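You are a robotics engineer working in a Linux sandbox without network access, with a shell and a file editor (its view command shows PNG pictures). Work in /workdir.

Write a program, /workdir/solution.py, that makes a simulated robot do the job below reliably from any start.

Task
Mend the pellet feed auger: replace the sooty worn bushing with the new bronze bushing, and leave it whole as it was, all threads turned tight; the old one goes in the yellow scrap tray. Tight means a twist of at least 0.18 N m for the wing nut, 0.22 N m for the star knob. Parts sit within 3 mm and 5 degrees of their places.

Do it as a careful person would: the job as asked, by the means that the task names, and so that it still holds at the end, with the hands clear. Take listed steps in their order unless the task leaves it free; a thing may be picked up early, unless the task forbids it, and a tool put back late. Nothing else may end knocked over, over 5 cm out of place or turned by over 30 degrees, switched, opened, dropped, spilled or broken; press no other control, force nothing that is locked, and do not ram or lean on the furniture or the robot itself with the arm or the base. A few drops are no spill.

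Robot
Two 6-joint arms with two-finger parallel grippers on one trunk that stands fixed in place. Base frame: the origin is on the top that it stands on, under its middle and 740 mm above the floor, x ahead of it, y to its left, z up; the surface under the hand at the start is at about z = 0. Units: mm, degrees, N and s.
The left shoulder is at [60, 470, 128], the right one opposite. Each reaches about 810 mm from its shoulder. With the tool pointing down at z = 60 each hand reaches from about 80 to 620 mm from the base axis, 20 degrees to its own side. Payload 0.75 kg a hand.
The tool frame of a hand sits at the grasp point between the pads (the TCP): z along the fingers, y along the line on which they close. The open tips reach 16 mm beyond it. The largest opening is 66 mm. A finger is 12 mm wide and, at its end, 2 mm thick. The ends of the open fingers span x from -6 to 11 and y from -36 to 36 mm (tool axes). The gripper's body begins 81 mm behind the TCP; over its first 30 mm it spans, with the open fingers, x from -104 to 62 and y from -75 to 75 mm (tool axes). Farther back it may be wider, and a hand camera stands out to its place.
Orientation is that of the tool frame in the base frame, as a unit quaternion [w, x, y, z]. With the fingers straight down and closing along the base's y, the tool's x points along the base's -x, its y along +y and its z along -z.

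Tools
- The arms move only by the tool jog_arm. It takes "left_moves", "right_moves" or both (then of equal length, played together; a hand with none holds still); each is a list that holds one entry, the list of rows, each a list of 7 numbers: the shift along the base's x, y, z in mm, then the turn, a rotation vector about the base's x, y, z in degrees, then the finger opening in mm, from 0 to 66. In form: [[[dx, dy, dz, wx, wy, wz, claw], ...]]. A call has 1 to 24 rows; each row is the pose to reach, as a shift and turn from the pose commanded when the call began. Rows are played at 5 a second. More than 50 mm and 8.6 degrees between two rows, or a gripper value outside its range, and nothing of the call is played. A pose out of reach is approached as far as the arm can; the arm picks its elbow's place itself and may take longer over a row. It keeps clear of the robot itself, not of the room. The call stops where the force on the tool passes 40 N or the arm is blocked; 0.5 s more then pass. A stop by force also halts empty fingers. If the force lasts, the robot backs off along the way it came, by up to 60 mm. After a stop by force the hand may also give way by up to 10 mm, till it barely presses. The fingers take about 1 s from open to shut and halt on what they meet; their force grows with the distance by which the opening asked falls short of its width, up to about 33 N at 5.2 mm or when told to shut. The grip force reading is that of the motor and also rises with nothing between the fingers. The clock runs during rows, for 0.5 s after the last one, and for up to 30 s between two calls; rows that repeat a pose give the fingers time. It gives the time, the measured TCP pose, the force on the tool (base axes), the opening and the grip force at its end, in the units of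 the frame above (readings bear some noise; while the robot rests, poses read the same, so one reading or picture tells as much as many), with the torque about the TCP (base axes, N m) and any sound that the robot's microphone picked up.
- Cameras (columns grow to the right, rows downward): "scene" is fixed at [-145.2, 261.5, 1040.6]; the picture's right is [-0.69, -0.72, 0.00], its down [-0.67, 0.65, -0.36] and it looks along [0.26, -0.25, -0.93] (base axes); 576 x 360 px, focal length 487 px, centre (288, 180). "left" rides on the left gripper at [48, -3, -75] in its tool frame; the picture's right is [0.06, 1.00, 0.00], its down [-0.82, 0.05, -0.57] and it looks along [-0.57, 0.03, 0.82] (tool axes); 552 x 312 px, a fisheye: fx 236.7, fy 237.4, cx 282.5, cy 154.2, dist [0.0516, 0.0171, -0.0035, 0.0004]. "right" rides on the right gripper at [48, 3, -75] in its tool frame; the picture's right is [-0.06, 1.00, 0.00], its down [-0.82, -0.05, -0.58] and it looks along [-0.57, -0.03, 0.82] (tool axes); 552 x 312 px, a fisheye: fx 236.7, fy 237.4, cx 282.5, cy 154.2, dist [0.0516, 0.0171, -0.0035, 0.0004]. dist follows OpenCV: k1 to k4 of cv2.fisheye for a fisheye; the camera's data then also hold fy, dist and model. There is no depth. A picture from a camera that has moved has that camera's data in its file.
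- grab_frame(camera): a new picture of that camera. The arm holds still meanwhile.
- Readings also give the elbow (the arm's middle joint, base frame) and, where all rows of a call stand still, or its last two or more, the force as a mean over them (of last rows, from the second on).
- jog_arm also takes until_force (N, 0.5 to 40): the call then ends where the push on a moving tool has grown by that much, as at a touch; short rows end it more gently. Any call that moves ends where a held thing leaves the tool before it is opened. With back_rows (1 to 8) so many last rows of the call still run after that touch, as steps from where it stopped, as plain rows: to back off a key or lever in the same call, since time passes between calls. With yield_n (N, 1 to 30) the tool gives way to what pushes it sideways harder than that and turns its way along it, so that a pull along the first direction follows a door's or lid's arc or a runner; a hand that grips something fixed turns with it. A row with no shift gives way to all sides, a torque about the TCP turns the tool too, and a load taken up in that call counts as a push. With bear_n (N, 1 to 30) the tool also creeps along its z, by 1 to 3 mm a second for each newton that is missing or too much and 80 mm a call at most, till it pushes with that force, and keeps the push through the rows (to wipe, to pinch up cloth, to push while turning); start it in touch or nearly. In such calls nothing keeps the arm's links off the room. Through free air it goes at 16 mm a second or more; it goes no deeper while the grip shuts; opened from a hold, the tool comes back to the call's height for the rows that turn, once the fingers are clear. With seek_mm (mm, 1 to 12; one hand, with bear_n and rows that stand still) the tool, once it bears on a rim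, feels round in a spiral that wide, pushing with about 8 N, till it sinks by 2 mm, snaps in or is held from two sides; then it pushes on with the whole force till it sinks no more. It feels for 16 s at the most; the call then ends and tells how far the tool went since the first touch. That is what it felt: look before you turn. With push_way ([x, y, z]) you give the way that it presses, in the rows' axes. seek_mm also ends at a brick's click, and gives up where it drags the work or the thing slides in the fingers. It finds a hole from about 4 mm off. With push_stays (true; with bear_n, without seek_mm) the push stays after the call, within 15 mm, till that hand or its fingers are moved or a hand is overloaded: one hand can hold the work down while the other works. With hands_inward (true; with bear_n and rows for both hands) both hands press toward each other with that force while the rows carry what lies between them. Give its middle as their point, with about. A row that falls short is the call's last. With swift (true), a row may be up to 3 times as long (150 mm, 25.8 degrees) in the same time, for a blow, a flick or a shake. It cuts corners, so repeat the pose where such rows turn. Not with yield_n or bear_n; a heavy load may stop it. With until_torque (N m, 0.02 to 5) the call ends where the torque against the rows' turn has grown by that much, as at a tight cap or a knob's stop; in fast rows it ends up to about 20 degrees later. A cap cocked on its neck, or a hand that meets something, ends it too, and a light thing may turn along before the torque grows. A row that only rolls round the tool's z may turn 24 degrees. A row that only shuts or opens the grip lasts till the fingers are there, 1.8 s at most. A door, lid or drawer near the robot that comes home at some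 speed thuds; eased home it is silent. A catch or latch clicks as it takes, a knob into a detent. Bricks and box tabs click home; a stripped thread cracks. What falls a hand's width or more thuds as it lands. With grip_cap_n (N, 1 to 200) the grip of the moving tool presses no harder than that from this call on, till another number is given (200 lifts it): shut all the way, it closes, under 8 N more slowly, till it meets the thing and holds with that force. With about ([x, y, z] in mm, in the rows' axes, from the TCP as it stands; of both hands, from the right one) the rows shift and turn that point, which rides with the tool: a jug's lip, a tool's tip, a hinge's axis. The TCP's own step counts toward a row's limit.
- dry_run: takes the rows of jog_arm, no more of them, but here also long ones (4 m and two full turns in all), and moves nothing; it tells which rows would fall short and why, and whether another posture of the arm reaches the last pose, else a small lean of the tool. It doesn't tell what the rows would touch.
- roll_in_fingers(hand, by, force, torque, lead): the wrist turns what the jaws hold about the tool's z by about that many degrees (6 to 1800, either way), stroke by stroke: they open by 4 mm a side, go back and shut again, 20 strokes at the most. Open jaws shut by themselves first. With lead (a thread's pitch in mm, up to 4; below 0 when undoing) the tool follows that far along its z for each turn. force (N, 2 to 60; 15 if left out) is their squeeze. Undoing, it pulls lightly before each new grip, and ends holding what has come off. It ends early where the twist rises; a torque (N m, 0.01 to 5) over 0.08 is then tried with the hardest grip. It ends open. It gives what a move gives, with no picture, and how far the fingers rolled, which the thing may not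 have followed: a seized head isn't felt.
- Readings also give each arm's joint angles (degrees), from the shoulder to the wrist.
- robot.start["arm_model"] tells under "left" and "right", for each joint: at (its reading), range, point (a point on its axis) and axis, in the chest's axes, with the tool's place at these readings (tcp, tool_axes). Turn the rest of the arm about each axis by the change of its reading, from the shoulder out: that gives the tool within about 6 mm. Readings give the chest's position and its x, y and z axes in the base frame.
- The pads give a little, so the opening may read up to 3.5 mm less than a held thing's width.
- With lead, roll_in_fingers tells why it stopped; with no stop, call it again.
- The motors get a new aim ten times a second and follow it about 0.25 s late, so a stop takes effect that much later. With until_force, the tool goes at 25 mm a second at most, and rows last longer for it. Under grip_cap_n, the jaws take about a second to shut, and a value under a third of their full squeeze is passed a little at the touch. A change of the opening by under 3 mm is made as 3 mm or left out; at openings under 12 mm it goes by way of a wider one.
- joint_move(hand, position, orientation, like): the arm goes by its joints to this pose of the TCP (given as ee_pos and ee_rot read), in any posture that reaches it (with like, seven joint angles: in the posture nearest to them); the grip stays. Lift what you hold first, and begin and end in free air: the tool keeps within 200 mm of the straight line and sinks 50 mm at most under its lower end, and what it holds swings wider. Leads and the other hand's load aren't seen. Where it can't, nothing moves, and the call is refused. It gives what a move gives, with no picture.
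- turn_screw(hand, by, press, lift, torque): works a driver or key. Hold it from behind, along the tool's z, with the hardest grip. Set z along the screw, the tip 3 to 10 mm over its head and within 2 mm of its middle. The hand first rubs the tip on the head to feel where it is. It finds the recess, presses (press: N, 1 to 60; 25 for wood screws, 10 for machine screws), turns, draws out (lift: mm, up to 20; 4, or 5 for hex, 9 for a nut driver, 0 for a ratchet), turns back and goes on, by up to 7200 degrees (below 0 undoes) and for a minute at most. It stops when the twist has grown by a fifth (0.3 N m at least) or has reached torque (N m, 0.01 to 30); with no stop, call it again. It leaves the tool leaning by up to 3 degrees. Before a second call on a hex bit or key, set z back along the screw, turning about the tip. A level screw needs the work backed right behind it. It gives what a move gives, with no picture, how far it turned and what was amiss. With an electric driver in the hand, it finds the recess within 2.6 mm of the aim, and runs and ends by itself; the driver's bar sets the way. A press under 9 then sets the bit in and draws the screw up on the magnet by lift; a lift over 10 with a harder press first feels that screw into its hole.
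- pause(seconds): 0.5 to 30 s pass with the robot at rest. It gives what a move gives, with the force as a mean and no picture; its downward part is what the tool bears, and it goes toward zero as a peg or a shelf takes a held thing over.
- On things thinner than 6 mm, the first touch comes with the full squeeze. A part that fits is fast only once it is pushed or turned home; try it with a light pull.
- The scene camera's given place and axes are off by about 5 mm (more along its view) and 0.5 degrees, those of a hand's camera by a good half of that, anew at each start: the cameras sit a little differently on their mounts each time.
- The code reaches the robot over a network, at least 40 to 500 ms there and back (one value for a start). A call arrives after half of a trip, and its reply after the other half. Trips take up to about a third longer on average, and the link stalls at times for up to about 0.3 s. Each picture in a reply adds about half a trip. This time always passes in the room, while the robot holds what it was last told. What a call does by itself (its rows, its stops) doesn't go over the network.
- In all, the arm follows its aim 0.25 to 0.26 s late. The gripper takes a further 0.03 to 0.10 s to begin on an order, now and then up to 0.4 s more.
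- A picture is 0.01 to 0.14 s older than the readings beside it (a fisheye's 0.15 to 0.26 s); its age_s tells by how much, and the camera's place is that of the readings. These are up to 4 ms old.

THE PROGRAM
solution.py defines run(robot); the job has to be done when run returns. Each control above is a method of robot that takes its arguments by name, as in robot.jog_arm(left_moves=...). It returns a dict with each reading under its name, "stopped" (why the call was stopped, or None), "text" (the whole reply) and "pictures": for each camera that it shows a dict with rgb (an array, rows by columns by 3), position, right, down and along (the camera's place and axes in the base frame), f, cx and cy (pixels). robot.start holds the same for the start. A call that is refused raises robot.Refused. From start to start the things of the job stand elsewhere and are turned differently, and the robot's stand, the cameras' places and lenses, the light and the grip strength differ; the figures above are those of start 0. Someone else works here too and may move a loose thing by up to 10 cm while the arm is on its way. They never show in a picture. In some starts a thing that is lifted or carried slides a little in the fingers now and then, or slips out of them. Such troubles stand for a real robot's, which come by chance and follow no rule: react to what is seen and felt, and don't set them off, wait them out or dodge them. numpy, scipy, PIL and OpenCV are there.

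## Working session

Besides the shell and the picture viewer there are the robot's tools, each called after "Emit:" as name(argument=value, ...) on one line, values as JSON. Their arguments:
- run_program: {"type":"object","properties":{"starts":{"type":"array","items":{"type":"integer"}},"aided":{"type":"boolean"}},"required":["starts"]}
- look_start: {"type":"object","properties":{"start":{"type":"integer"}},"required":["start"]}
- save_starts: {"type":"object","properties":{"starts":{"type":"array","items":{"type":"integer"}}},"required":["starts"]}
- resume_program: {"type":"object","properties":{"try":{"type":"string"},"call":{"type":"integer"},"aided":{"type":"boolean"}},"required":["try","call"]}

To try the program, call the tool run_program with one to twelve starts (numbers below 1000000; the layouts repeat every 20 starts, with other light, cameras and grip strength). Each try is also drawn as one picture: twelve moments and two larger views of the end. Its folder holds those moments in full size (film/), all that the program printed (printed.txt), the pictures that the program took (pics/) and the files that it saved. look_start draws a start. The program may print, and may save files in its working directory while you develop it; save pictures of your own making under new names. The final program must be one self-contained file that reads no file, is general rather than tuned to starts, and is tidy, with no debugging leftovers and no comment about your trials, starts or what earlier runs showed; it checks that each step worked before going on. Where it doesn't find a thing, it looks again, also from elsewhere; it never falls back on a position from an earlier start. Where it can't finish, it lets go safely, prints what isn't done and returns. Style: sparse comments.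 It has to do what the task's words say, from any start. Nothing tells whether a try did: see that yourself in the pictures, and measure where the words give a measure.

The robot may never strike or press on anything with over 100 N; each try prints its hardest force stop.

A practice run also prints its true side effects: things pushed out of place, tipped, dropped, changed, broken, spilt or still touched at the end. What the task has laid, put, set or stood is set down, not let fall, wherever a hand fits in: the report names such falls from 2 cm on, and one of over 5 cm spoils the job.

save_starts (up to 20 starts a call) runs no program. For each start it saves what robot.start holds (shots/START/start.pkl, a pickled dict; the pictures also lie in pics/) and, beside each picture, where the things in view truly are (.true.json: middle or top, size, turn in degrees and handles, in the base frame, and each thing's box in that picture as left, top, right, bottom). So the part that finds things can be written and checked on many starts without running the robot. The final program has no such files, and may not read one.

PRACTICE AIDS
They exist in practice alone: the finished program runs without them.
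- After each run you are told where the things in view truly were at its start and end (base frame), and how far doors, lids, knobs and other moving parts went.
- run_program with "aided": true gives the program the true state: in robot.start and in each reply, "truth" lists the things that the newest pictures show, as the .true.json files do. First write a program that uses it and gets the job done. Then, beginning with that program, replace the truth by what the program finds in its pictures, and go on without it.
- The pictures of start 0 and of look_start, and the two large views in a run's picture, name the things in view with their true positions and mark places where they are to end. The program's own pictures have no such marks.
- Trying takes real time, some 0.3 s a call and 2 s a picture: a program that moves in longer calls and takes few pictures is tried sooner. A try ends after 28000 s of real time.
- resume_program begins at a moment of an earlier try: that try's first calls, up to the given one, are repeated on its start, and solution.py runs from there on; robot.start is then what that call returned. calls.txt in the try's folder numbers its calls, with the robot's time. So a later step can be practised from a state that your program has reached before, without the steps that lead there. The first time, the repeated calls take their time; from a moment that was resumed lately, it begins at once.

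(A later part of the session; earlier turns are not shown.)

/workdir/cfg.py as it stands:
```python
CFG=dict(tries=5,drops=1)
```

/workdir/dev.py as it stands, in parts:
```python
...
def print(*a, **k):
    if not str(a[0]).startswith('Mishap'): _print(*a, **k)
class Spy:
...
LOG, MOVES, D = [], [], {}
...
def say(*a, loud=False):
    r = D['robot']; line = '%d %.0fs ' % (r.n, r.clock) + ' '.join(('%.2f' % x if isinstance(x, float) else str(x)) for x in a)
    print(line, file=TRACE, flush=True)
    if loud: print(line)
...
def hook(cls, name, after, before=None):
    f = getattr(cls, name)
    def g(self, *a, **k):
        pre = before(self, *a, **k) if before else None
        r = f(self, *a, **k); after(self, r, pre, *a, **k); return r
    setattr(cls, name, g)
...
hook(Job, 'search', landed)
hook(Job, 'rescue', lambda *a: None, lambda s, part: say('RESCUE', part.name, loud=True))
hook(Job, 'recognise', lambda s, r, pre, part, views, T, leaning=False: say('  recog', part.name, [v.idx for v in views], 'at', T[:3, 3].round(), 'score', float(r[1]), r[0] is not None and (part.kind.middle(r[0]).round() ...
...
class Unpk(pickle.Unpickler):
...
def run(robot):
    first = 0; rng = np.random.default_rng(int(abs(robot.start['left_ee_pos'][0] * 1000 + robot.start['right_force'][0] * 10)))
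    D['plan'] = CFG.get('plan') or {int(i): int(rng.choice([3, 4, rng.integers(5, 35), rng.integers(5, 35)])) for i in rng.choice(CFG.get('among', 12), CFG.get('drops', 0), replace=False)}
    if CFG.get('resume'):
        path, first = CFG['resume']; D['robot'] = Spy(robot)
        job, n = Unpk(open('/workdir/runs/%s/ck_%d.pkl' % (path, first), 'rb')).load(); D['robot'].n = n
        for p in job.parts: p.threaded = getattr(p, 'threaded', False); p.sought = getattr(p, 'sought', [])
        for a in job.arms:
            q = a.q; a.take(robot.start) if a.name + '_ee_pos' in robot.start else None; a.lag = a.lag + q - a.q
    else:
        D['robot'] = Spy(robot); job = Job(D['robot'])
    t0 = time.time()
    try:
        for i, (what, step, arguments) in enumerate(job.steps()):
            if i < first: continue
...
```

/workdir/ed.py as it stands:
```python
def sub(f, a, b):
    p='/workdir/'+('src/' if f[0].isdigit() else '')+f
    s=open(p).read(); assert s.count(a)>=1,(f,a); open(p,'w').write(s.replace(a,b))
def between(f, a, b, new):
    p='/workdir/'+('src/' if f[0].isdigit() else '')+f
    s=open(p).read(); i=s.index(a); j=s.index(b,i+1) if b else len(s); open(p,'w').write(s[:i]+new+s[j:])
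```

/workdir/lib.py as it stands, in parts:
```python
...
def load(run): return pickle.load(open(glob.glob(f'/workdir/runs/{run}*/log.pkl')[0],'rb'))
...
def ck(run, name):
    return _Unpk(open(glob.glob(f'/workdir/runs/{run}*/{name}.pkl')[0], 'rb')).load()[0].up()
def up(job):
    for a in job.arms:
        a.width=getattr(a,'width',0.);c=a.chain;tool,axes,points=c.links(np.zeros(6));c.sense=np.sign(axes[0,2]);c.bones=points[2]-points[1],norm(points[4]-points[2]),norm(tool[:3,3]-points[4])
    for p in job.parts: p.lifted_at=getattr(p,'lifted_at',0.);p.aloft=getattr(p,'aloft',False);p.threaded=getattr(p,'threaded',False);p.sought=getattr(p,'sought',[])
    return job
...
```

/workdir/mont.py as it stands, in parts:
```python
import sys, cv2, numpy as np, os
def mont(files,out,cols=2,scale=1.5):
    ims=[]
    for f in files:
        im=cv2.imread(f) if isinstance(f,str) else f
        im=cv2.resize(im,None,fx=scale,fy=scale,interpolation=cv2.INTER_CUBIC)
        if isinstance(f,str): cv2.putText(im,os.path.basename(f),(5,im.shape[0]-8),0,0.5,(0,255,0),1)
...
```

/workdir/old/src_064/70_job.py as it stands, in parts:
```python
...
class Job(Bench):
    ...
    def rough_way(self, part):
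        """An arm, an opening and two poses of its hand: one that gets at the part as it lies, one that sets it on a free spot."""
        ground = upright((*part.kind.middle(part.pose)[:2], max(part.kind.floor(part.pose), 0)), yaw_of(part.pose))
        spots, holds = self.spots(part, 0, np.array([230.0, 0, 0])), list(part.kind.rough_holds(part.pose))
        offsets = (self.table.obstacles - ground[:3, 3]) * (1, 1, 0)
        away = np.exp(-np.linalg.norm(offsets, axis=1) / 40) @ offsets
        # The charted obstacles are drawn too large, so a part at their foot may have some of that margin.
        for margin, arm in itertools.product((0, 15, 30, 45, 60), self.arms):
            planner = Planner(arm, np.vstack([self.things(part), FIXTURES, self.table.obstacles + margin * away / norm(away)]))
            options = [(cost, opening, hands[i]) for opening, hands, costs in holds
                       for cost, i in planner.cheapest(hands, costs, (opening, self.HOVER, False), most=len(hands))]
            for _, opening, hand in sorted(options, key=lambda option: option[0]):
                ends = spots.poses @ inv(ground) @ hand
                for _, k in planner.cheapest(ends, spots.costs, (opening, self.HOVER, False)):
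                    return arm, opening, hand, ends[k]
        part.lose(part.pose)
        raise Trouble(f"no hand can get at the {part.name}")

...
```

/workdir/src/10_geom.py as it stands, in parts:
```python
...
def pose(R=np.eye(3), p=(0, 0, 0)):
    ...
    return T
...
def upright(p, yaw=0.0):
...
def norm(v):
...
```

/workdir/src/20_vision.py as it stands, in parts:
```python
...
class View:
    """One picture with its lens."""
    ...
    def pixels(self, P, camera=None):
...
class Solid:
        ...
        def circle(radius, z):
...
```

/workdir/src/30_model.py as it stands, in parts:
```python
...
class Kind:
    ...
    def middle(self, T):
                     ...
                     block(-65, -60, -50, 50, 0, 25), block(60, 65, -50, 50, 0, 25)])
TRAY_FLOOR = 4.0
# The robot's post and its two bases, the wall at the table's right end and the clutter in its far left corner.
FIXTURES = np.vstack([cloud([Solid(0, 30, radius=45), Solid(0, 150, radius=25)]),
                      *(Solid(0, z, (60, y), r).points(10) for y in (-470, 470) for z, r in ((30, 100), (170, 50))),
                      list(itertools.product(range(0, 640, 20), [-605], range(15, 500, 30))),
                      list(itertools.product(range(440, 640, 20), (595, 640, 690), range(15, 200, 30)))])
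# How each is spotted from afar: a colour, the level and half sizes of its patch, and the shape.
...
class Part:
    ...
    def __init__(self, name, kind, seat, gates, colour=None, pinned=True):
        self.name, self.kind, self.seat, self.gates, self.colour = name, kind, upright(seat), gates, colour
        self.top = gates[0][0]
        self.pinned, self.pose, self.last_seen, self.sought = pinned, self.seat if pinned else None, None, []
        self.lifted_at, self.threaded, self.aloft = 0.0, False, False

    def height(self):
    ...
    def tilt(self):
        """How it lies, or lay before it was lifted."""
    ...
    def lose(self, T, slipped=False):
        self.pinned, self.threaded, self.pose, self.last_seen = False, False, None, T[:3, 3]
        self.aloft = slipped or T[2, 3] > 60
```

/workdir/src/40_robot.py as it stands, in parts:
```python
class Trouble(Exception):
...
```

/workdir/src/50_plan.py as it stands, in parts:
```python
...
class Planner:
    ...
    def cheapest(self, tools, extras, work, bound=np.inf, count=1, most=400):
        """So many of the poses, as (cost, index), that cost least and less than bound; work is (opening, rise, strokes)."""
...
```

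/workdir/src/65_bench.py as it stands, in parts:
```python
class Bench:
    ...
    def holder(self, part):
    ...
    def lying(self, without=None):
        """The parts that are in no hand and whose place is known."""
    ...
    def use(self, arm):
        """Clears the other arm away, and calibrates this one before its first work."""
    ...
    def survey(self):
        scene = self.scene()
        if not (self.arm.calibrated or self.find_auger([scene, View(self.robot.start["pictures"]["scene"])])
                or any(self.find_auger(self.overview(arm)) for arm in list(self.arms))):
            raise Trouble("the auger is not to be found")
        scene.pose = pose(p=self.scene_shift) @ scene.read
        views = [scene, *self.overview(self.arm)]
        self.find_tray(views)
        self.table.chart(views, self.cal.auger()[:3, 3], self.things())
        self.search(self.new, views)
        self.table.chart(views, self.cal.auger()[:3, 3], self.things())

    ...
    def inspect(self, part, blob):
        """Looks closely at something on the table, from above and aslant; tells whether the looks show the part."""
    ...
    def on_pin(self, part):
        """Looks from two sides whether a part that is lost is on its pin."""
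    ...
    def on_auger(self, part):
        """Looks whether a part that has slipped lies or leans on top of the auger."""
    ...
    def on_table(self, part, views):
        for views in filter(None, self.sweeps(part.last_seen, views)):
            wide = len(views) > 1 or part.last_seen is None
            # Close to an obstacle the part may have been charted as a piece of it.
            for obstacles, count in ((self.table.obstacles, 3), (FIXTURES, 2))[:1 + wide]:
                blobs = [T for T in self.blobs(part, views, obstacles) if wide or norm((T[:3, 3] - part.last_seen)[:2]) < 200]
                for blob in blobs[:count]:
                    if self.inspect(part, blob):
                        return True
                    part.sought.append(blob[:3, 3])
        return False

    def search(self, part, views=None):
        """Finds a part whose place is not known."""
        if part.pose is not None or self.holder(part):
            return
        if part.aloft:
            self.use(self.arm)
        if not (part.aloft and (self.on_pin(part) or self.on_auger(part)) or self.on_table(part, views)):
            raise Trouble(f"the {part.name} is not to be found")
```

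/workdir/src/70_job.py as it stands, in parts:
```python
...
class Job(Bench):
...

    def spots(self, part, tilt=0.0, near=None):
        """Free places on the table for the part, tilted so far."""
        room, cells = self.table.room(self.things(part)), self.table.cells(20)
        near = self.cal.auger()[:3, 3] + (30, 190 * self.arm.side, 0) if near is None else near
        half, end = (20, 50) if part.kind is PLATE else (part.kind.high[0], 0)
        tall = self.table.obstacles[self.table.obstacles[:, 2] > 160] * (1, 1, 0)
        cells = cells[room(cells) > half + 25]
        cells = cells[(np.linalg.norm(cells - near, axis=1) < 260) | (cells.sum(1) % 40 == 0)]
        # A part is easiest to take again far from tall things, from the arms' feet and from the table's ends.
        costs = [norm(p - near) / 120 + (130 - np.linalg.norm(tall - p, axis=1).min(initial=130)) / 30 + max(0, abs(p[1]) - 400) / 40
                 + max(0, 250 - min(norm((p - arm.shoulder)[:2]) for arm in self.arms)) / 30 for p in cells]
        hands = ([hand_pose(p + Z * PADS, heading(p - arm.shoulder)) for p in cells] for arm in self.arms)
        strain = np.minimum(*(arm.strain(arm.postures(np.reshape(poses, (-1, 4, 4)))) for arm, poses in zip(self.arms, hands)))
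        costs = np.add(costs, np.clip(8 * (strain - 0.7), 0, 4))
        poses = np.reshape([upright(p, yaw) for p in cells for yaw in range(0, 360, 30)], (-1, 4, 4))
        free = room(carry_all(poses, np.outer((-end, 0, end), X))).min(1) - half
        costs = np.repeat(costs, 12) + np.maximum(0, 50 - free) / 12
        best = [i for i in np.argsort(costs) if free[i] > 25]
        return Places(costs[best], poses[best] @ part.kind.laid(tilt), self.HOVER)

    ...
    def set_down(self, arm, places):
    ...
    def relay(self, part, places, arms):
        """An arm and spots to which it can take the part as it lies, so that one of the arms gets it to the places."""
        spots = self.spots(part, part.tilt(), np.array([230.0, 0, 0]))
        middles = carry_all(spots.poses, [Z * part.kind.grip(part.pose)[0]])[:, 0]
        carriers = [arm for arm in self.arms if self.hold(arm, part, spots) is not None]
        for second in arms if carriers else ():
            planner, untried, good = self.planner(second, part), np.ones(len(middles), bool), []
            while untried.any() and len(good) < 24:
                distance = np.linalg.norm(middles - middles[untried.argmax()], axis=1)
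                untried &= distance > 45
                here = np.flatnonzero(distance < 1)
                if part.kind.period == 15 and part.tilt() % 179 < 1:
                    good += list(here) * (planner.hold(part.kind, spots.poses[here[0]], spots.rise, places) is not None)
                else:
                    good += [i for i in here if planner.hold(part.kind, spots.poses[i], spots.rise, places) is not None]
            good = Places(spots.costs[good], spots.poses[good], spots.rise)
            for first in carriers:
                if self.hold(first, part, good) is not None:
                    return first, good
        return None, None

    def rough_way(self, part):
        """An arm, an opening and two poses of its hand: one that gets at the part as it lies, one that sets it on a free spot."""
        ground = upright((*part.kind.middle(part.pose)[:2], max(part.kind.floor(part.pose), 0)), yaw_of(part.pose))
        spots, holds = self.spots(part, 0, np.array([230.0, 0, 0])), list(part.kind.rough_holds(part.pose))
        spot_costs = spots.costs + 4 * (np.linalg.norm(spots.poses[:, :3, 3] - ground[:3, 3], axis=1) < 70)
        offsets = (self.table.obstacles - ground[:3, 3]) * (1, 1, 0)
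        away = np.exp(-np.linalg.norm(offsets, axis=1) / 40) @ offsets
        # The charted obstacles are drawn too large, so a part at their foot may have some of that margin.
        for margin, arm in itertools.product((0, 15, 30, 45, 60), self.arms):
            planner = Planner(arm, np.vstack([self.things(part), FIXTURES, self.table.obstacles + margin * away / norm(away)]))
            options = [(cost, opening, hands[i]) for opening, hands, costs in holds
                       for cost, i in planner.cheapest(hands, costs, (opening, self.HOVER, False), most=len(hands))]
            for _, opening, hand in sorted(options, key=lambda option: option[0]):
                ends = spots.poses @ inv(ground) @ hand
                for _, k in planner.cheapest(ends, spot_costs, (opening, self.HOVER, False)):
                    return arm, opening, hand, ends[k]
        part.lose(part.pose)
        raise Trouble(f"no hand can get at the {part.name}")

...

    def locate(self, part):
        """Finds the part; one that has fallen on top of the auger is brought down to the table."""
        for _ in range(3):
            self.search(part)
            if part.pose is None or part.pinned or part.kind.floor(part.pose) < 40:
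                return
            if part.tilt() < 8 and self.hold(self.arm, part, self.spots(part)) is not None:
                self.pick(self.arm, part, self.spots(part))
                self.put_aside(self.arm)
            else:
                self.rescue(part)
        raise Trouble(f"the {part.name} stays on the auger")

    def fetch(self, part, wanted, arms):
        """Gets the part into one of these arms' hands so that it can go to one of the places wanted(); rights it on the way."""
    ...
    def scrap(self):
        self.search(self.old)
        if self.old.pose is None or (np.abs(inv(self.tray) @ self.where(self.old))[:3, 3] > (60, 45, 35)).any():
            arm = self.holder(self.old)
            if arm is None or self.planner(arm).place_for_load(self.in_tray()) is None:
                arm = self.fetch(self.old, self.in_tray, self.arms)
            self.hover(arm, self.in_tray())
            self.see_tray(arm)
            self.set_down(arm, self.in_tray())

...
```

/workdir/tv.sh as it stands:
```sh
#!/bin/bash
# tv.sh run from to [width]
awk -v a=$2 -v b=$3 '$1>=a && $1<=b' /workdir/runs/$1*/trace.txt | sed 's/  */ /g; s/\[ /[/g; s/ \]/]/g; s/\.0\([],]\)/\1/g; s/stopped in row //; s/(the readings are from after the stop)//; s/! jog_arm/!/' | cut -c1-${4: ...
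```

View /tmp/m.png

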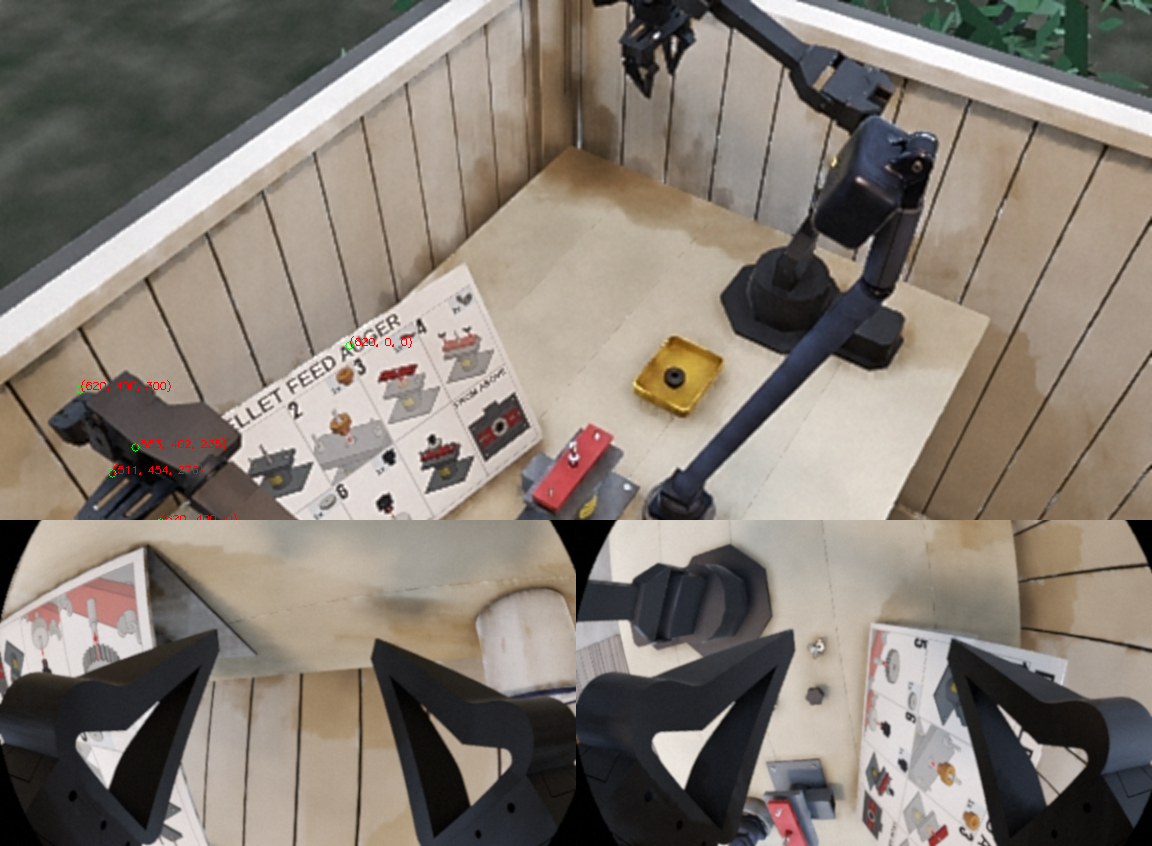

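```bash
cd /workdir && cat > t33.py <<'EOF'
from lib import *
seen={}
for d in sorted(glob.glob('runs/05[6-9]*')+glob.glob('runs/060*')):
    n=int(d.split('start')[1])
    try: J=ck(d[5:],'ck_1')
    except Exception as e: continue
    g=J.table.grid[J.table.bare]
    rows=[g[np.abs(g[:,1]-y)<10,0].max(initial=0) for y in (-500,-400,450,520)]
    seen.setdefault(n%20,[]).append('%d:%s y%d..%d'%(n,','.join('%d'%r for r in rows),g[:,1].min(),g[:,1].max()))
for k in sorted(seen): print(k,' | '.join(seen[k][:3]))
ims=[]
for n in range(20):
    st=pickle.load(open(f'/workdir/shots/{n}/start.pkl','rb'));v=View(st['pictures']['scene']);im=v.rgb[:,:,::-1].copy()
    P=np.array([(615,y,0) for y in range(-600,700,25)]+[(x,-605,0) for x in range(-40,615,25)],float)
    for uv in v.pixels(P): cv2.circle(im,(int(uv[0]),int(uv[1])),2,(0,255,0),-1)
    ims.append(cv2.resize(im,(300,188),interpolation=cv2.INTER_AREA))
cv2.imwrite('/tmp/m.png',np.vstack([np.hstack(ims[i:i+4]) for i in range(0,20,4)]))
EOF
python3 t33.py
```

```text
0 240:604,608,612,612 y-600..596 | 260:576,608,612,612 y-540..596 | 280:568,612,608,608 y-540..596
1 241:476,488,476,480 y-600..588 | 261:484,488,468,468 y-600..592 | 281:480,488,476,476 y-600..596
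2 242:608,636,500,504 y-600..596 | 262:636,636,608,636 y-600..596 | 302:636,636,636,636 y-600..596
3 243:636,636,636,636 y-588..596 | 263:636,636,636,636 y-592..596 | 303:468,636,636,636 y-580..596
4 244:476,636,440,584 y-588..596 | 264:636,636,432,572 y-596..596 | 304:572,636,476,636 y-600..596
5 245:636,636,480,564 y-584..596 | 265:616,636,476,560 y-592..596 | 305:568,636,452,592 y-592..596
6 246:488,636,636,636 y-600..596 | 266:476,636,636,636 y-588..596 | 306:636,636,636,636 y-588..596
7 247:384,636,636,636 y-600..596 | 267:636,636,636,636 y-596..596 | 307:492,636,636,636 y-600..596
8 248:488,636,636,636 y-588..596 | 268:388,636,636,636 y-584..596 | 288:480,636,636,636 y-592..596
9 249:636,636,636,636 y-600..596 | 269:636,636,636,636 y-588..596 | 309:612,628,636,636 y-580..596
10 210:636,636,636,632 y-600..596 | 270:636,636,636,636 y-600..596 | 310:636,636,636,636 y-600..596
11 211:636,636,636,636 y-584..596 | 271:636,628,456,492 y-600..596 | 271:420,636,636,636 y-584..596
12 212:608,616,504,600 y-548..596 | 252:612,612,516,592 y-532..596 | 272:628,620,636,636 y-600..596
13 213:508,636,636,636 y-592..596 | 273:636,636,636,636 y-584..596
14 214:636,636,636,636 y-600..596 | 274:636,636,636,636 y-600..596
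15 215:636,636,636,636 y-584..596 | 275:452,532,636,636 y-584..596
16 216:488,636,636,636 y-580..596 | 276:496,636,636,636 y-588..596
17 217:0,636,472,492 y-488..596 | 277:452,636,636,636 y-584..596
18 218:472,636,636,636 y-576..596 | 258:248,636,636,636 y-588..596 | 278:560,636,636,636 y-580..596
19 219:624,552,636,492 y-600..596 | 279:636,636,636,636 y-596..596
```

View /tmp/m.png

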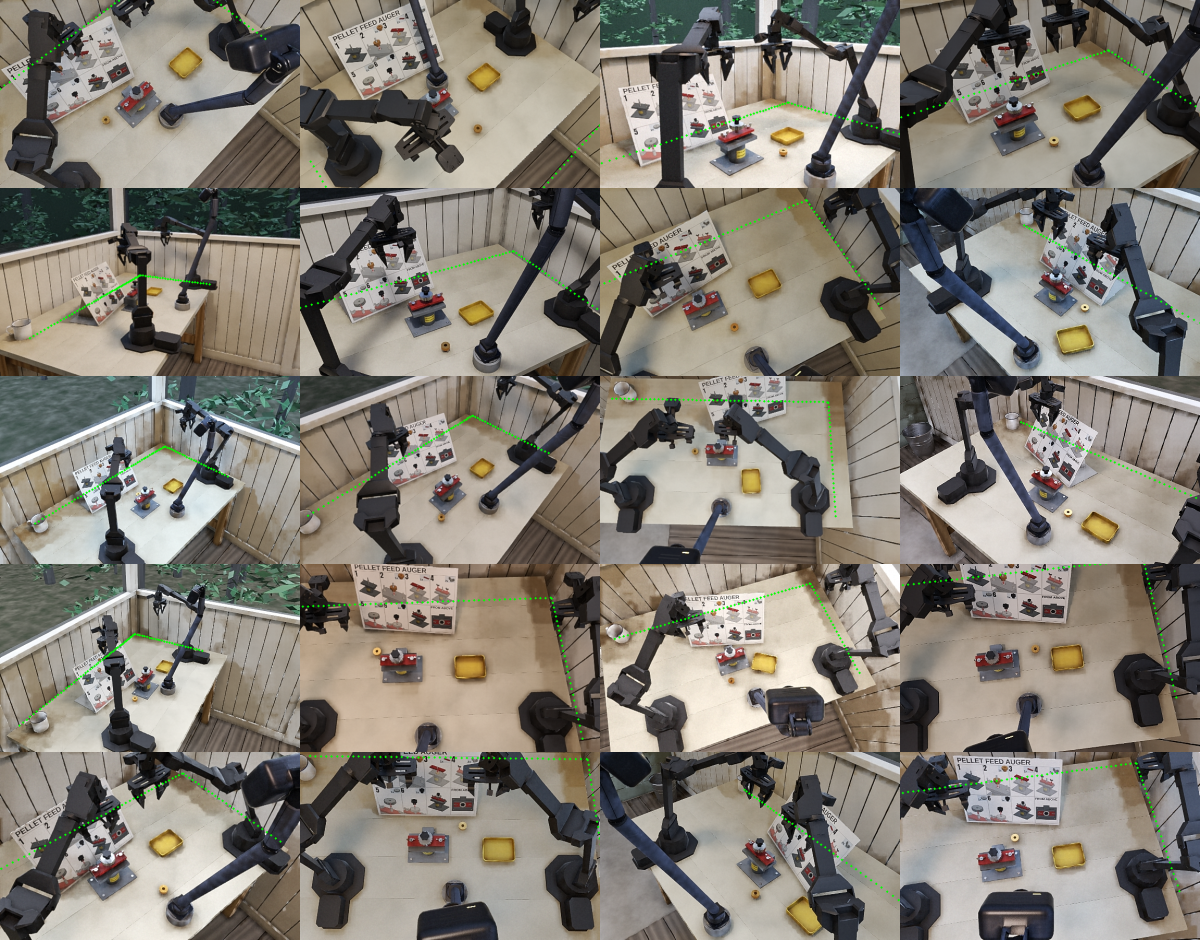

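```bash
cd /workdir && cat > a.py <<'EOF'
from ed import *
sub('30_model.py','''# The robot's post and its two bases, the wall at the table's right end and the clutter in its far left corner.''','''# The robot's post and its two bases, the walls at the table's right end and far side, and the clutter in its far left corner.''')
sub('30_model.py','''                      list(itertools.product(range(0, 640, 20), [-605], range(15, 500, 30))),
''','''                      list(itertools.product(range(0, 620, 20), [-605], range(15, 500, 30))),
                      list(itertools.product([612], range(-600, 700, 20), range(15, 500, 30))),
''')
sub('30_model.py','''range(440, 640, 20), (595, 640, 690)''','''range(440, 620, 20), (595, 640, 690)''')
sub('30_model.py','''        self.lifted_at, self.threaded, self.aloft = 0.0, False, False
''','''        self.lifted_at, self.threaded, self.aloft, self.not_behind = 0.0, False, False, []
''')
sub('30_model.py','''        self.aloft = slipped or T[2, 3] > 60
''','''        self.aloft, self.not_behind = slipped or T[2, 3] > 60, []
''')
sub('65_bench.py','''                    if self.inspect(part, blob):
                        return True
                    part.sought.append(blob[:3, 3])
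''','''                    part.sought.append(blob[:3, 3])
                    if self.inspect(part, blob):
                        part.sought.pop()
                        return True
''')
between('65_bench.py','''    def search(self''',None,'''    def search(self, part, views=None):
        """Looks for a part whose place is not known; tells whether it is known now."""
        if part.pose is not None or self.holder(part):
            return True
        if part.aloft:
            self.use(self.arm)
        return part.aloft and (self.on_pin(part) or self.on_auger(part)) or self.on_table(part, views)


''')
sub('65_bench.py','''        self.search(self.new, views)
''','''        if not self.search(self.new, views):
            raise Trouble("the new bushing is not to be found")
''')
sub('70_job.py','''    def locate(self, part):
''','''    def uncover(self, part):
        """Shifts the loose parts, the nearest first, till the lost one shows where one of them lay; tells whether it does."""
        loose = [p for p in self.lying() if not p.pinned and p not in (self.old, *part.not_behind)]
        for other in sorted(loose, key=lambda p: norm(p.pose[:3, 3] - part.last_seen)):
            place = other.kind.middle(other.pose) * (1, 1, 0)
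            spots = self.spots(other, other.tilt(), avoid=place)
            self.set_down(self.fetch(other, lambda: spots, self.arms), spots)
            part.not_behind.append(other)
            if self.inspect(part, upright(place)):
                return True
        return False

    def locate(self, part):
''')
sub('70_job.py','''            self.search(part)
            if part.pose is None or part.pinned''','''            if not (self.search(part) or self.uncover(part)):
                raise Trouble(f"the {part.name} is not to be found")
            if part.pose is None or part.pinned''')
sub('70_job.py','''        self.search(self.old)
''','''        self.locate(self.old)
''')
sub('70_job.py','''    def spots(self, part, tilt=0.0, near=None):
        """Free places on the table for the part, tilted so far."""''','''    def spots(self, part, tilt=0.0, near=None, avoid=None):
        """Free places on the table for the part, tilted so far."""''')
sub('70_job.py','''        costs = np.add(costs, np.clip(8 * (strain - 0.7), 0, 4))
''','''        costs = np.add(costs, np.clip(8 * (strain - 0.7), 0, 4))
        if avoid is not None:
            costs += 4 * (np.linalg.norm(cells - avoid, axis=1) < 80)
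''')
sub('70_job.py','''        spots, holds = self.spots(part, 0, np.array([230.0, 0, 0])), list''','''        spots, holds = self.spots(part, 0, MIDDLE, ground[:3, 3] * (1, 1, 0)), list''')
sub('70_job.py','''        spot_costs = spots.costs + 4 * (np.linalg.norm(spots.poses[:, :3, 3] - ground[:3, 3], axis=1) < 70)
''','')
sub('70_job.py','''planner.cheapest(ends, spot_costs, (opening''','''planner.cheapest(ends, spots.costs, (opening''')
sub('70_job.py','''self.spots(part, part.tilt(), np.array([230.0, 0, 0]))''','''self.spots(part, part.tilt(), MIDDLE)''')
sub('30_model.py','''TRAY_FLOOR = 4.0
''','''TRAY_FLOOR = 4.0
MIDDLE = np.array([230.0, 0, 0])  # of the stretch that both hands reach
''')
sub('dev.py','''        path, first = CFG['resume']; D['robot'] = Spy(robot)
        job, n = Unpk(open('/workdir/runs/%s/ck_%d.pkl' % (path, first), 'rb')).load(); D['robot'].n = n
        for p in job.parts: p.threaded = getattr(p, 'threaded', False); p.sought = getattr(p, 'sought', [])''','''        path, first, *name = CFG['resume']; D['robot'] = Spy(robot)
        job, n = Unpk(open('/workdir/runs/%s/%s.pkl' % (path, name[0] if name else 'ck_%d' % first), 'rb')).load(); D['robot'].n = n
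        job.table.obstacles = np.vstack([job.table.obstacles, FIXTURES])
        for p in job.parts: p.not_behind = getattr(p, 'not_behind', [])''')
sub('dev.py','''hook(Job, 'rescue',''','''hook(Job, 'uncover', lambda s, r, pre, part: say('UNCOVERED', r, loud=True), lambda s, part: say('UNCOVER', part.name, loud=True))
hook(Job, 'rescue',''')
sub('lib.py',"p.sought=getattr(p,'sought',[])","p.sought=getattr(p,'sought',[]);p.not_behind=getattr(p,'not_behind',[])")
EOF
python3 a.py && tail -c 600 src/65_bench.py && echo "CFG=dict(tries=5,resume=('060_start300',9,'mis_411'),last=10)" > cfg.py && ./build.sh dev.py && sed -n '410,413p' runs/060_start300/calls.txt; head -3 runs/060_start300/calls.txt
```

```text
      for blob in blobs[:count]:
                    part.sought.append(blob[:3, 3])
                    if self.inspect(part, blob):
                        part.sought.pop()
                        return True
        return False

    def search(self, part, views=None):
        """Looks for a part whose place is not known; tells whether it is known now."""
        if part.pose is not None or self.holder(part):
            return True
        if part.aloft:
            self.use(self.arm)
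        return part.aloft and (self.on_pin(part) or self.on_auger(part)) or self.on_table(part, views)


2278 solution.py
410 795.5 s jog_arm
411 799.5 s jog_arm
412 801.0 s jog_arm
413 801.9 s joint_move
1 1.0 s joint_move
2 3.8 s jog_arm
3 4.6 s joint_move
```

Emit:
resume_program(try="060_start300", call=411, aided=true)

```text
start 300: the program ran to its end; ended at 2058 s after 598 calls; force stops 0; side effects: none; picture: runs/061_start300/film.png
truly, at the start (base frame, mm): new bronze bushing middle [176.0, 203.0, 12.0], turned 128.0 degrees; retainer plate middle [135.0, 60.0, 111.0], turned -90.0 degrees; drive gear middle [135.0, 60.0, 143.0], turned -90.0 degrees; wing nut middle [135.0, 115.0, 126.0], turned -90.0 degrees; wing nut middle [135.0, 5.0, 126.0], turned -90.0 degrees; star knob middle [135.0, 60.0, 164.0], turned -90.0 degrees; yellow scrap tray inside top [130.0, -230.0, 4.0], turned -90.0 degrees; leaflet middle [380.0, 165.0, 133.0], turned -102.0 degrees; yellow scrap tray middle [130.0, -230.0, 13.0], turned -90.0 degrees
truly, at the end (base frame, mm): new bronze bushing middle [135.0, 60.0, 94.0], turned 38.0 degrees; retainer plate middle [136.0, 60.0, 111.0], turned -90.0 degrees; drive gear middle [115.0, 282.0, 7.0], turned 180.0 degrees; wing nut middle [175.0, 278.0, 6.0], turned 107.0 degrees; wing nut middle [226.0, 398.0, 7.0], turned -25.0 degrees; star knob middle [267.0, 363.0, 14.0], turned -59.0 degrees; sooty worn bushing middle [131.0, -217.0, 16.0], turned -120.0 degrees; yellow scrap tray inside top [130.0, -230.0, 4.0], turned -90.0 degrees; leaflet middle [380.0, 165.0, 133.0], turned -102.0 degrees; enamel mug middle [500.0, 640.0, 40.0], turned 50.0 degrees
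557 1076s UNCOVER first wing nut
565 1101s MISHAP 9 the fingers missed the second wing nut
675 1353s MISHAP 9 the arm finds no way to a pose
832 1667s UNCOVER first wing nut
851 1698s MISHAP 9 the star knob does not stand where it was put
919 1865s MISHAP 9 the first wing nut slipped out of the fingers
1008 2057s MISHAP 9 the fingers missed the first wing nut
1008 2057s FAILED 9 fit the first wing nut Trouble('gave up')
real 1046 s, cpu 449 s
```

```bash
cd /workdir && ./tv.sh 061_start300 545 1010 210 | grep -v " mv \|auger True\|at \[140" | sed 's/first wing nut/N1/; s/second wing nut/N2/' | cut -c1-190 | head -110
```

```text
547 1054s recog N1 [35] at [148. 396. 0.] score 0.12 (array([161., 429., 7.]), 117) bare 0.5 cpu 1 [([227, 360, 15], -52, 111), ([238, 363, 10], -109, 0)]
547 1054s blobs N1 [28, 29, 30, 31, 32] [448. 388.] [464. 520.] [396. 440.] [112. 192.] [100. 364.]
552 1067s recog N1 [36] at [448. 388. 0.] score 0.12 (array([423., 385., 9.]), 0) bare 0.9 cpu 1 [([227, 360, 15], -52, 111), ([238, 363, 10], -109, 0)]
557 1076s recog N1 [37] at [464. 520. 0.] score 0.11 (array([495., 556., 10.]), 0) bare 1.0 cpu 2 [([227, 360, 15], -52, 111), ([238, 363, 10], -109, 0)]
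557 1076s UNCOVER N1
562 1092s pic 38 part nut [241.9 361.2 0.2] y-109 t0 T0 moved [-4.3 -10.8 0.2 -0. -0. 73.8] n 24 share 0.64 [([227, 360, 15], -52, 111), ([238, 363, 10], -109, 0)]
565 1101s shut N2 18.30
565 1101s MISHAP 9 the fingers missed the N2
572 1112s pic 39 part nut [139.1 113.3 122.] y73 t0 T0 moved [0.4 -0.1 -0.3 0. 0. 58.3] n 24 share 0.15 [([234, 361, 17], -25, 90), ([241, 361, 10], -114, 0)]
575 1116s pic 40 part nut [139.2 113.3 121.9] y64 t0 T0 moved [0.4 -0.1 -0.4 0. 0. 49.7] n 24 share 0.27 [([234, 361, 17], -25, 90), ([241, 361, 10], -114, 0)]
584 1128s recog N1 [41, 42, 43] at [139. 108. 116.] score 0.22 (array([126., 120., 121.]), 117) bare 0.0 cpu 10 [([234, 361, 17], -25, 90), ([241, 361, 10], -114, 0)]
597 1156s recog N1 [44, 45, 46] at [139. 58. 116.] score 0.14 (array([168., 24., 121.]), 90) bare 0.0 cpu 9 [([234, 361, 17], -25, 90), ([241, 361, 10], -114, 0)]
610 1183s recog N1 [47, 48, 49] at [138. 9. 116.] score 0.23 (array([151., 1., 122.]), 117) bare 0.0 cpu 11 [([234, 361, 17], -25, 90), ([241, 361, 10], -114, 0)]
614 1201s blobs N1 [50] [244. 364.] [164. 140.] [24. 48.] [264. 128.] [192. 108.]
618 1208s recog N1 [51] at [244. 364. 0.] score 0.47 (array([239., 362., 7.]), 117) bare 1.0 cpu 1 [([234, 361, 17], -25, 90), ([241, 361, 10], -114, 0)]
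623 1217s recog N1 [51, 52] at [239. 362. 0.] score 0.38 (array([241., 362., 6.]), 117) bare 1.0 cpu 7 [([234, 361, 17], -25, 90), ([241, 361, 10], -114, 0)]
628 1230s recog N1 [53] at [276. 236. 0.] score 0.24 (array([312., 229., 11.]), 0) bare 0.9 cpu 1 [([234, 361, 17], -25, 90), ([241, 361, 10], -114, 0)]
631 1234s recog N1 [54] at [272. 180. 0.] score 0.18 (array([307., 215., 10.]), 0) bare 0.7 cpu 1 [([234, 361, 17], -25, 90), ([241, 361, 10], -114, 0)]
636 1243s blobs N1 [55] [240. 360.]
641 1252s recog N1 [56] at [240. 360. 0.] score 0.47 (array([242., 362., 5.]), 117) bare 1.0 cpu 1 [([234, 361, 17], -25, 90), ([241, 361, 10], -114, 0)]
646 1262s recog N1 [56, 57] at [242. 362. 0.] score 0.38 (array([239., 356., 9.]), 90) bare 1.0 cpu 6 [([234, 361, 17], -25, 90), ([241, 361, 10], -114, 0)]
664 1295s blobs N1 [58, 59, 60, 61, 62, 63] [564. 348.] [180. 140.] [428. 376.] [576. 440.] [516. 352.]
668 1303s recog N1 [64] at [180. 140. 0.] score 0.26 (array([186., 112., 7.]), 117) bare 0.1 cpu 1 [([234, 361, 17], -25, 90), ([241, 361, 10], -114, 0)]
674 1338s recog N1 [65] at [428. 376. 0.] score 0.22 (array([436., 377., 10.]), 0) bare 0.4 cpu 1 [([234, 361, 17], -25, 90), ([241, 361, 10], -114, 0)]
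674 1338s blobs N1 [58, 59, 60, 61, 62, 63] [312. 256.] [360. 380.] [72. -16.] [112. 140.] [180. 140.]
675 1353s MISHAP 9 the arm finds no way to a pose
687 1380s pic 66 part nut [139.2 113.2 122.1] y75 t0 T0 moved [0.4 -0.3 -0.2 0. 0. 60.] n 24 share 0.13 [([234, 361, 17], -25, 90), ([241, 361, 10], -114, 0)]
690 1385s pic 67 part nut [138.7 113.7 115.5] y63 t0 T0 moved [-0.1 0.2 -6.8 -0. -0. 48.5] n 24 share 0.26 [([234, 361, 17], -25, 90), ([241, 361, 10], -114, 0)]
699 1397s recog N1 [68, 69, 70] at [139. 108. 116.] score 0.24 (array([126., 120., 122.]), 117) bare 0.0 cpu 8 [([234, 361, 17], -25, 90), ([241, 361, 10], -114, 0)]
712 1423s recog N1 [71, 72, 73] at [139. 59. 116.] score 0.14 (array([150., 63., 122.]), 117) bare 0.0 cpu 10 [([234, 361, 17], -25, 90), ([241, 361, 10], -114, 0)]
725 1451s recog N1 [74, 75, 76] at [138. 9. 116.] score 0.20 (array([153., 1., 122.]), 117) bare 0.0 cpu 10 [([234, 361, 17], -25, 90), ([241, 361, 10], -114, 0)]
729 1467s blobs N1 [77] [264. 152.] [148. 140.] [20. 52.] [248. 364.] [196. 100.]
733 1474s recog N1 [78] at [248. 364. 0.] score 0.52 (array([242., 361., 6.]), 117) bare 1.0 cpu 1 [([234, 361, 17], -25, 90), ([241, 361, 10], -114, 0)]
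738 1484s recog N1 [78, 79] at [242. 361. 0.] score 0.39 (array([246., 358., 4.]), 90) bare 1.0 cpu 5 [([234, 361, 17], -25, 90), ([241, 361, 10], -114, 0)]
743 1495s recog N1 [80] at [276. 236. 0.] score 0.22 (array([298., 201., 10.]), 0) bare 0.9 cpu 1 [([234, 361, 17], -25, 90), ([241, 361, 10], -114, 0)]
748 1504s blobs N1 [81] [248. 364.]
753 1514s recog N1 [82] at [248. 364. 0.] score 0.43 (array([247., 357., 11.]), 0) bare 1.0 cpu 1 [([234, 361, 17], -25, 90), ([241, 361, 10], -114, 0)]
758 1525s recog N1 [82, 83] at [247. 357. 0.] score 0.42 (array([247., 358., 9.]), 0) bare 1.0 cpu 5 [([234, 361, 17], -25, 90), ([241, 361, 10], -114, 0)]
776 1557s blobs N1 [84, 85, 86, 87, 88, 89] [512. 352.] [576. 444.] [568. 348.] [112. 140.] [76. -12.]
776 1557s blobs N1 [84, 85, 86, 87, 88, 89] [360. 380.] [312. 256.] [112. 140.] [76. -12.] [180. 140.]
780 1565s recog N1 [90] at [360. 380. 0.] score 0.27 (array([340., 385., 10.]), 0) bare 0.1 cpu 1 [([234, 361, 17], -25, 90), ([241, 361, 10], -114, 0)]
785 1579s recog N1 [91] at [312. 256. 0.] score 0.31 (array([331., 232., 10.]), 0) bare 0.1 cpu 2 [([234, 361, 17], -25, 90), ([241, 361, 10], -114, 0)]
789 1584s recog N1 [91, 92] at [331. 232. 0.] score 0.15 (array([310., 231., 11.]), 0) bare 0.0 cpu 7 [([234, 361, 17], -25, 90), ([241, 361, 10], -114, 0)]
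806 1616s blobs N1 [93, 94, 95, 96, 97] [156. 424.] [112. 192.] [100. 364.] [112. -20.] [176. -20.]
811 1626s recog N1 [98] at [156. 424. 0.] score 0.11 (array([162., 434., 7.]), 117) bare 0.2 cpu 1 [([234, 361, 17], -25, 90), ([241, 361, 10], -114, 0)]
814 1631s recog N1 [99] at [112. 192. 0.] score 0.27 (array([93., 157., 7.]), 90) bare 1.0 cpu 1 [([234, 361, 17], -25, 90), ([241, 361, 10], -114, 0)]
819 1638s recog N1 [100] at [100. 364. 0.] score 0.19 (array([88., 357., 7.]), 117) bare 0.5 cpu 1 [([234, 361, 17], -25, 90), ([241, 361, 10], -114, 0)]
819 1638s blobs N1 [93, 94, 95, 96, 97] [324. 280.] [464. 520.] [156. 424.] [112. 192.] [448. 388.]
824 1646s recog N1 [101] at [324. 280. 0.] score 0.40 (array([359., 270., 11.]), 0) bare 0.0 cpu 1 [([234, 361, 17], -25, 90), ([241, 361, 10], -114, 0)]
825 1649s twist -0.03 0.02
827 1650s recog N1 [101, 102] at [359. 270. 0.] score 0.42 (array([360., 269., 12.]), 8) bare 0.0 cpu 5 [([234, 361, 17], -25, 90), ([241, 361, 10], -114, 0)]
832 1667s recog N1 [103] at [464. 520. 0.] score 0.14 (array([485., 556., 10.]), 0) bare 1.0 cpu 1 [([234, 361, 17], -25, 90), ([241, 361, 10], -114, 0)]
832 1667s UNCOVER N1
837 1682s pic 104 part knob [221.4 279.7 -1.8] y-121 t0 T0 moved [-1. -4.9 -1.8 0. -0. 23.8] n 10 share 1.00 [([218, 282, 15], -60, 0)]
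839 1685s shut star knob 29.30
842 1688s pic 105 held knob [-2.4 -0.2 32.] y-0 t6 T174 moved [-0. -0.2 0.2 -0.4 -0.1 -0.2] n 1 share 1.00 [([219, 281, 50], -60, 0)]
845 1691s pic 106 held knob [-2.4 -0.3 32.] y-0 t6 T174 moved [-0. -0. -0. -0. -0.1 0.1] n 1 share 1.00 [([236, 362, 52], -30, 0)]
851 1698s pic 107 part knob [259.1 349.1 0.1] y-66 t0 T0 moved [2.4 -0.5 0.1 0. -0. 48.6] n 10 share 0.45 [([253, 347, 15], 75, 90)]
851 1698s MISHAP 9 the star knob does not stand where it was put
856 1707s pic 108 part nut [139.7 113.2 122.3] y102 t0 T0 moved [0.7 -0.4 0. 0. 0. 87.2] n 24 share 0.21 [([203, 368, 7], -20, 90), ([225, 364, 7], -105, 90)]
859 1712s pic 109 part nut [138.9 113.7 116.] y64 t0 T0 moved [-0.1 0.1 -6.3 -0. -0. 49.4] n 24 share 0.28 [([203, 368, 7], -20, 90), ([225, 364, 7], -105, 90)]
868 1723s recog N1 [110, 111, 112] at [139. 109. 116.] score 0.23 (array([127., 120., 122.]), 117) bare 0.0 cpu 10 [([203, 368, 7], -20, 90), ([225, 364, 7], -105, 90)]
881 1752s recog N1 [113, 114, 115] at [139. 59. 116.] score 0.15 (array([169., 25., 121.]), 90) bare 0.0 cpu 9 [([203, 368, 7], -20, 90), ([225, 364, 7], -105, 90)]
894 1778s recog N1 [116, 117, 118] at [139. 9. 116.] score 0.22 (array([150., 1., 122.]), 117) bare 0.0 cpu 8 [([203, 368, 7], -20, 90), ([225, 364, 7], -105, 90)]
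898 1792s blobs N1 [119] [144. 140.] [20. 52.] [264. 132.] [264. 348.] [196. 100.]
902 1799s recog N1 [120] at [264. 348. 0.] score 0.58 (array([231., 361., 4.]), 117) bare 1.0 cpu 1 [([203, 368, 7], -20, 90), ([225, 364, 7], -105, 90)]
907 1809s recog N1 [120, 121] at [231. 361. 0.] score 0.92 (array([230., 362., 6.]), 90) bare 1.0 cpu 6 [([203, 368, 7], -20, 90), ([225, 364, 7], -105, 90)]
912 1849s pic 122 part nut [237.6 360.2 5.3] y165 t90 T90 moved [-0.9 0.8 -1.9 -0. -0. 1.5] n 2 share 0.65 [([203, 368, 7], -20, 90), ([225, 364, 7], -105, 90)]
914 1852s shut N1 31.90
917 1855s pic 123 held nut [12.8 -0.1 11.2] y20 t84 T84 moved [-0.9 -0.2 1.1 -0.2 0.3 0.7] n 1 share 0.67 [([203, 364, 6], -25, 118), ([226, 364, 43], -105, 90)]
917 1855s pic 123 held nut [12.8 -0.1 11.2] y20 t84 T84 moved [3.1 -0.2 1.1 -0.2 0.3 0.7] n 6 share 0.67 [([203, 364, 6], -25, 118), ([226, 364, 43], -105, 90)]
917 1855s pic 123 held nut [13. -0.1 11.1] y36 t77 T77 moved [3.2 -0.2 -1. -0.1 15.5 0.1] n 24 share 0.60 [([203, 364, 6], -25, 118), ([226, 364, 43], -105, 90)]
919 1865s ! ['heard: thud', '22 (left hand): the held thing left the tool; ']
919 1865s MISHAP 9 the N1 slipped out of the fingers
925 1873s pic 124 part nut [139.6 113.5 122.2] y73 t0 T0 moved [0.6 -0.2 -0.1 0. 0. 58.4] n 24 share 0.15 [([203, 364, 6], -25, 118), ([226, 398, 7], -25, 90)]
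928 1878s pic 125 part nut [138.7 113.6 122.8] y60 t0 T0 moved [-0.3 -0. 0.5 -0. -0. 45.6] n 24 share 0.25 [([203, 364, 6], -25, 118), ([226, 398, 7], -25, 90)]
937 1889s recog N1 [126, 127, 128] at [139. 109. 116.] score 0.22 (array([127., 120., 122.]), 117) bare 0.0 cpu 10 [([203, 364, 6], -25, 118), ([226, 398, 7], -25, 90)]
950 1917s recog N1 [129, 130, 131] at [139. 59. 116.] score 0.14 (array([150., 66., 122.]), 117) bare 0.0 cpu 7 [([203, 364, 6], -25, 118), ([226, 398, 7], -25, 90)]
963 1941s recog N1 [132, 133, 134] at [139. 9. 116.] score 0.21 (array([150., 1., 123.]), 117) bare 0.0 cpu 10 [([203, 364, 6], -25, 118), ([226, 398, 7], -25, 90)]
968 1960s blobs N1 [135] [208. 356.] [224. 408.] [140. 216.] [88. 176.] [52. 152.]
972 1965s recog N1 [136] at [208. 356. 0.] score 0.93 (array([208., 362., 5.]), 117) bare 1.0 cpu 1 [([203, 364, 6], -25, 118), ([226, 398, 7], -25, 90)]
977 1974s recog N1 [136, 137] at [208. 362. 0.] score 0.90 (array([208., 363., 5.]), 117) bare 1.0 cpu 6 [([203, 364, 6], -25, 118), ([226, 398, 7], -25, 90)]
982 1990s pic 138 part nut [210.9 369.4 10.1] y154 t63 T117 moved [-0.5 -0.5 -1.2 0. -0. -0.6] n 2 share 0.76 [([203, 364, 6], -25, 118), ([226, 398, 7], -25, 90)]
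984 1993s shut N1 32.50
987 1996s pic 139 held nut [11.6 -0.3 12.3] y89 t78 T78 moved [-0.7 -0.4 1.6 -0. 0.8 -0.5] n 1 share 0.62 [([203, 364, 41], -25, 118), ([226, 398, 7], -25, 90)]
987 1996s pic 139 held nut [11.6 -0.3 12.3] y89 t78 T78 moved [3.3 -0.4 1.6 -0. 0.8 -0.5] n 6 share 0.62 [([203, 364, 41], -25, 118), ([226, 398, 7], -25, 90)]
987 1996s pic 139 held nut [12. -0.3 11.8] y90 t71 T71 moved [3.6 -0.4 -0.5 -0.1 15.8 -0.5] n 24 share 0.56 [([203, 364, 41], -25, 118), ([226, 398, 7], -25, 90)]
992 2005s pic 140 held nut [11.3 -0.4 13.1] y90 t78 T78 moved [-0.4 -0. 0.8 -0. 0.3 0.3] n 1 share 0.66 [([214, 297, 44], 150, 90), ([226, 398, 7], -25, 90)]
992 2005s pic 140 held nut [11.3 -0.4 13.1] y90 t78 T78 moved [3.6 -0. 0.8 -0. 0.3 0.3] n 6 share 0.66 [([214, 297, 44], 150, 90), ([226, 398, 7], -25, 90)]
992 2005s pic 140 held nut [12.1 -0.4 11.4] y91 t71 T71 moved [4.6 -0.1 -2.5 -0.2 15.6 0.3] n 24 share 0.61 [([214, 297, 44], 150, 90), ([226, 398, 7], -25, 90)]
999 2014s pic 141 part nut [210.4 287.5 5.9] y62 t90 T90 moved [0.4 0.5 -1.1 0. 0. 2.4] n 2 share 0.59 [([211, 298, 7], 150, 90), ([226, 398, 7], -25, 90)]
1004 2052s pic 142 part nut [208.8 286.6 4.8] y57 t90 T90 moved [-1.5 -1. -2.2 -0. 0. -5.] n 2 share 0.58 [([211, 298, 7], 150, 90), ([226, 398, 7], -25, 90)]
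1008 2057s shut N1 0.00
1008 2057s MISHAP 9 the fingers missed the N1
1008 2057s FAILED 9 fit the N1 Trouble('gave up')
```

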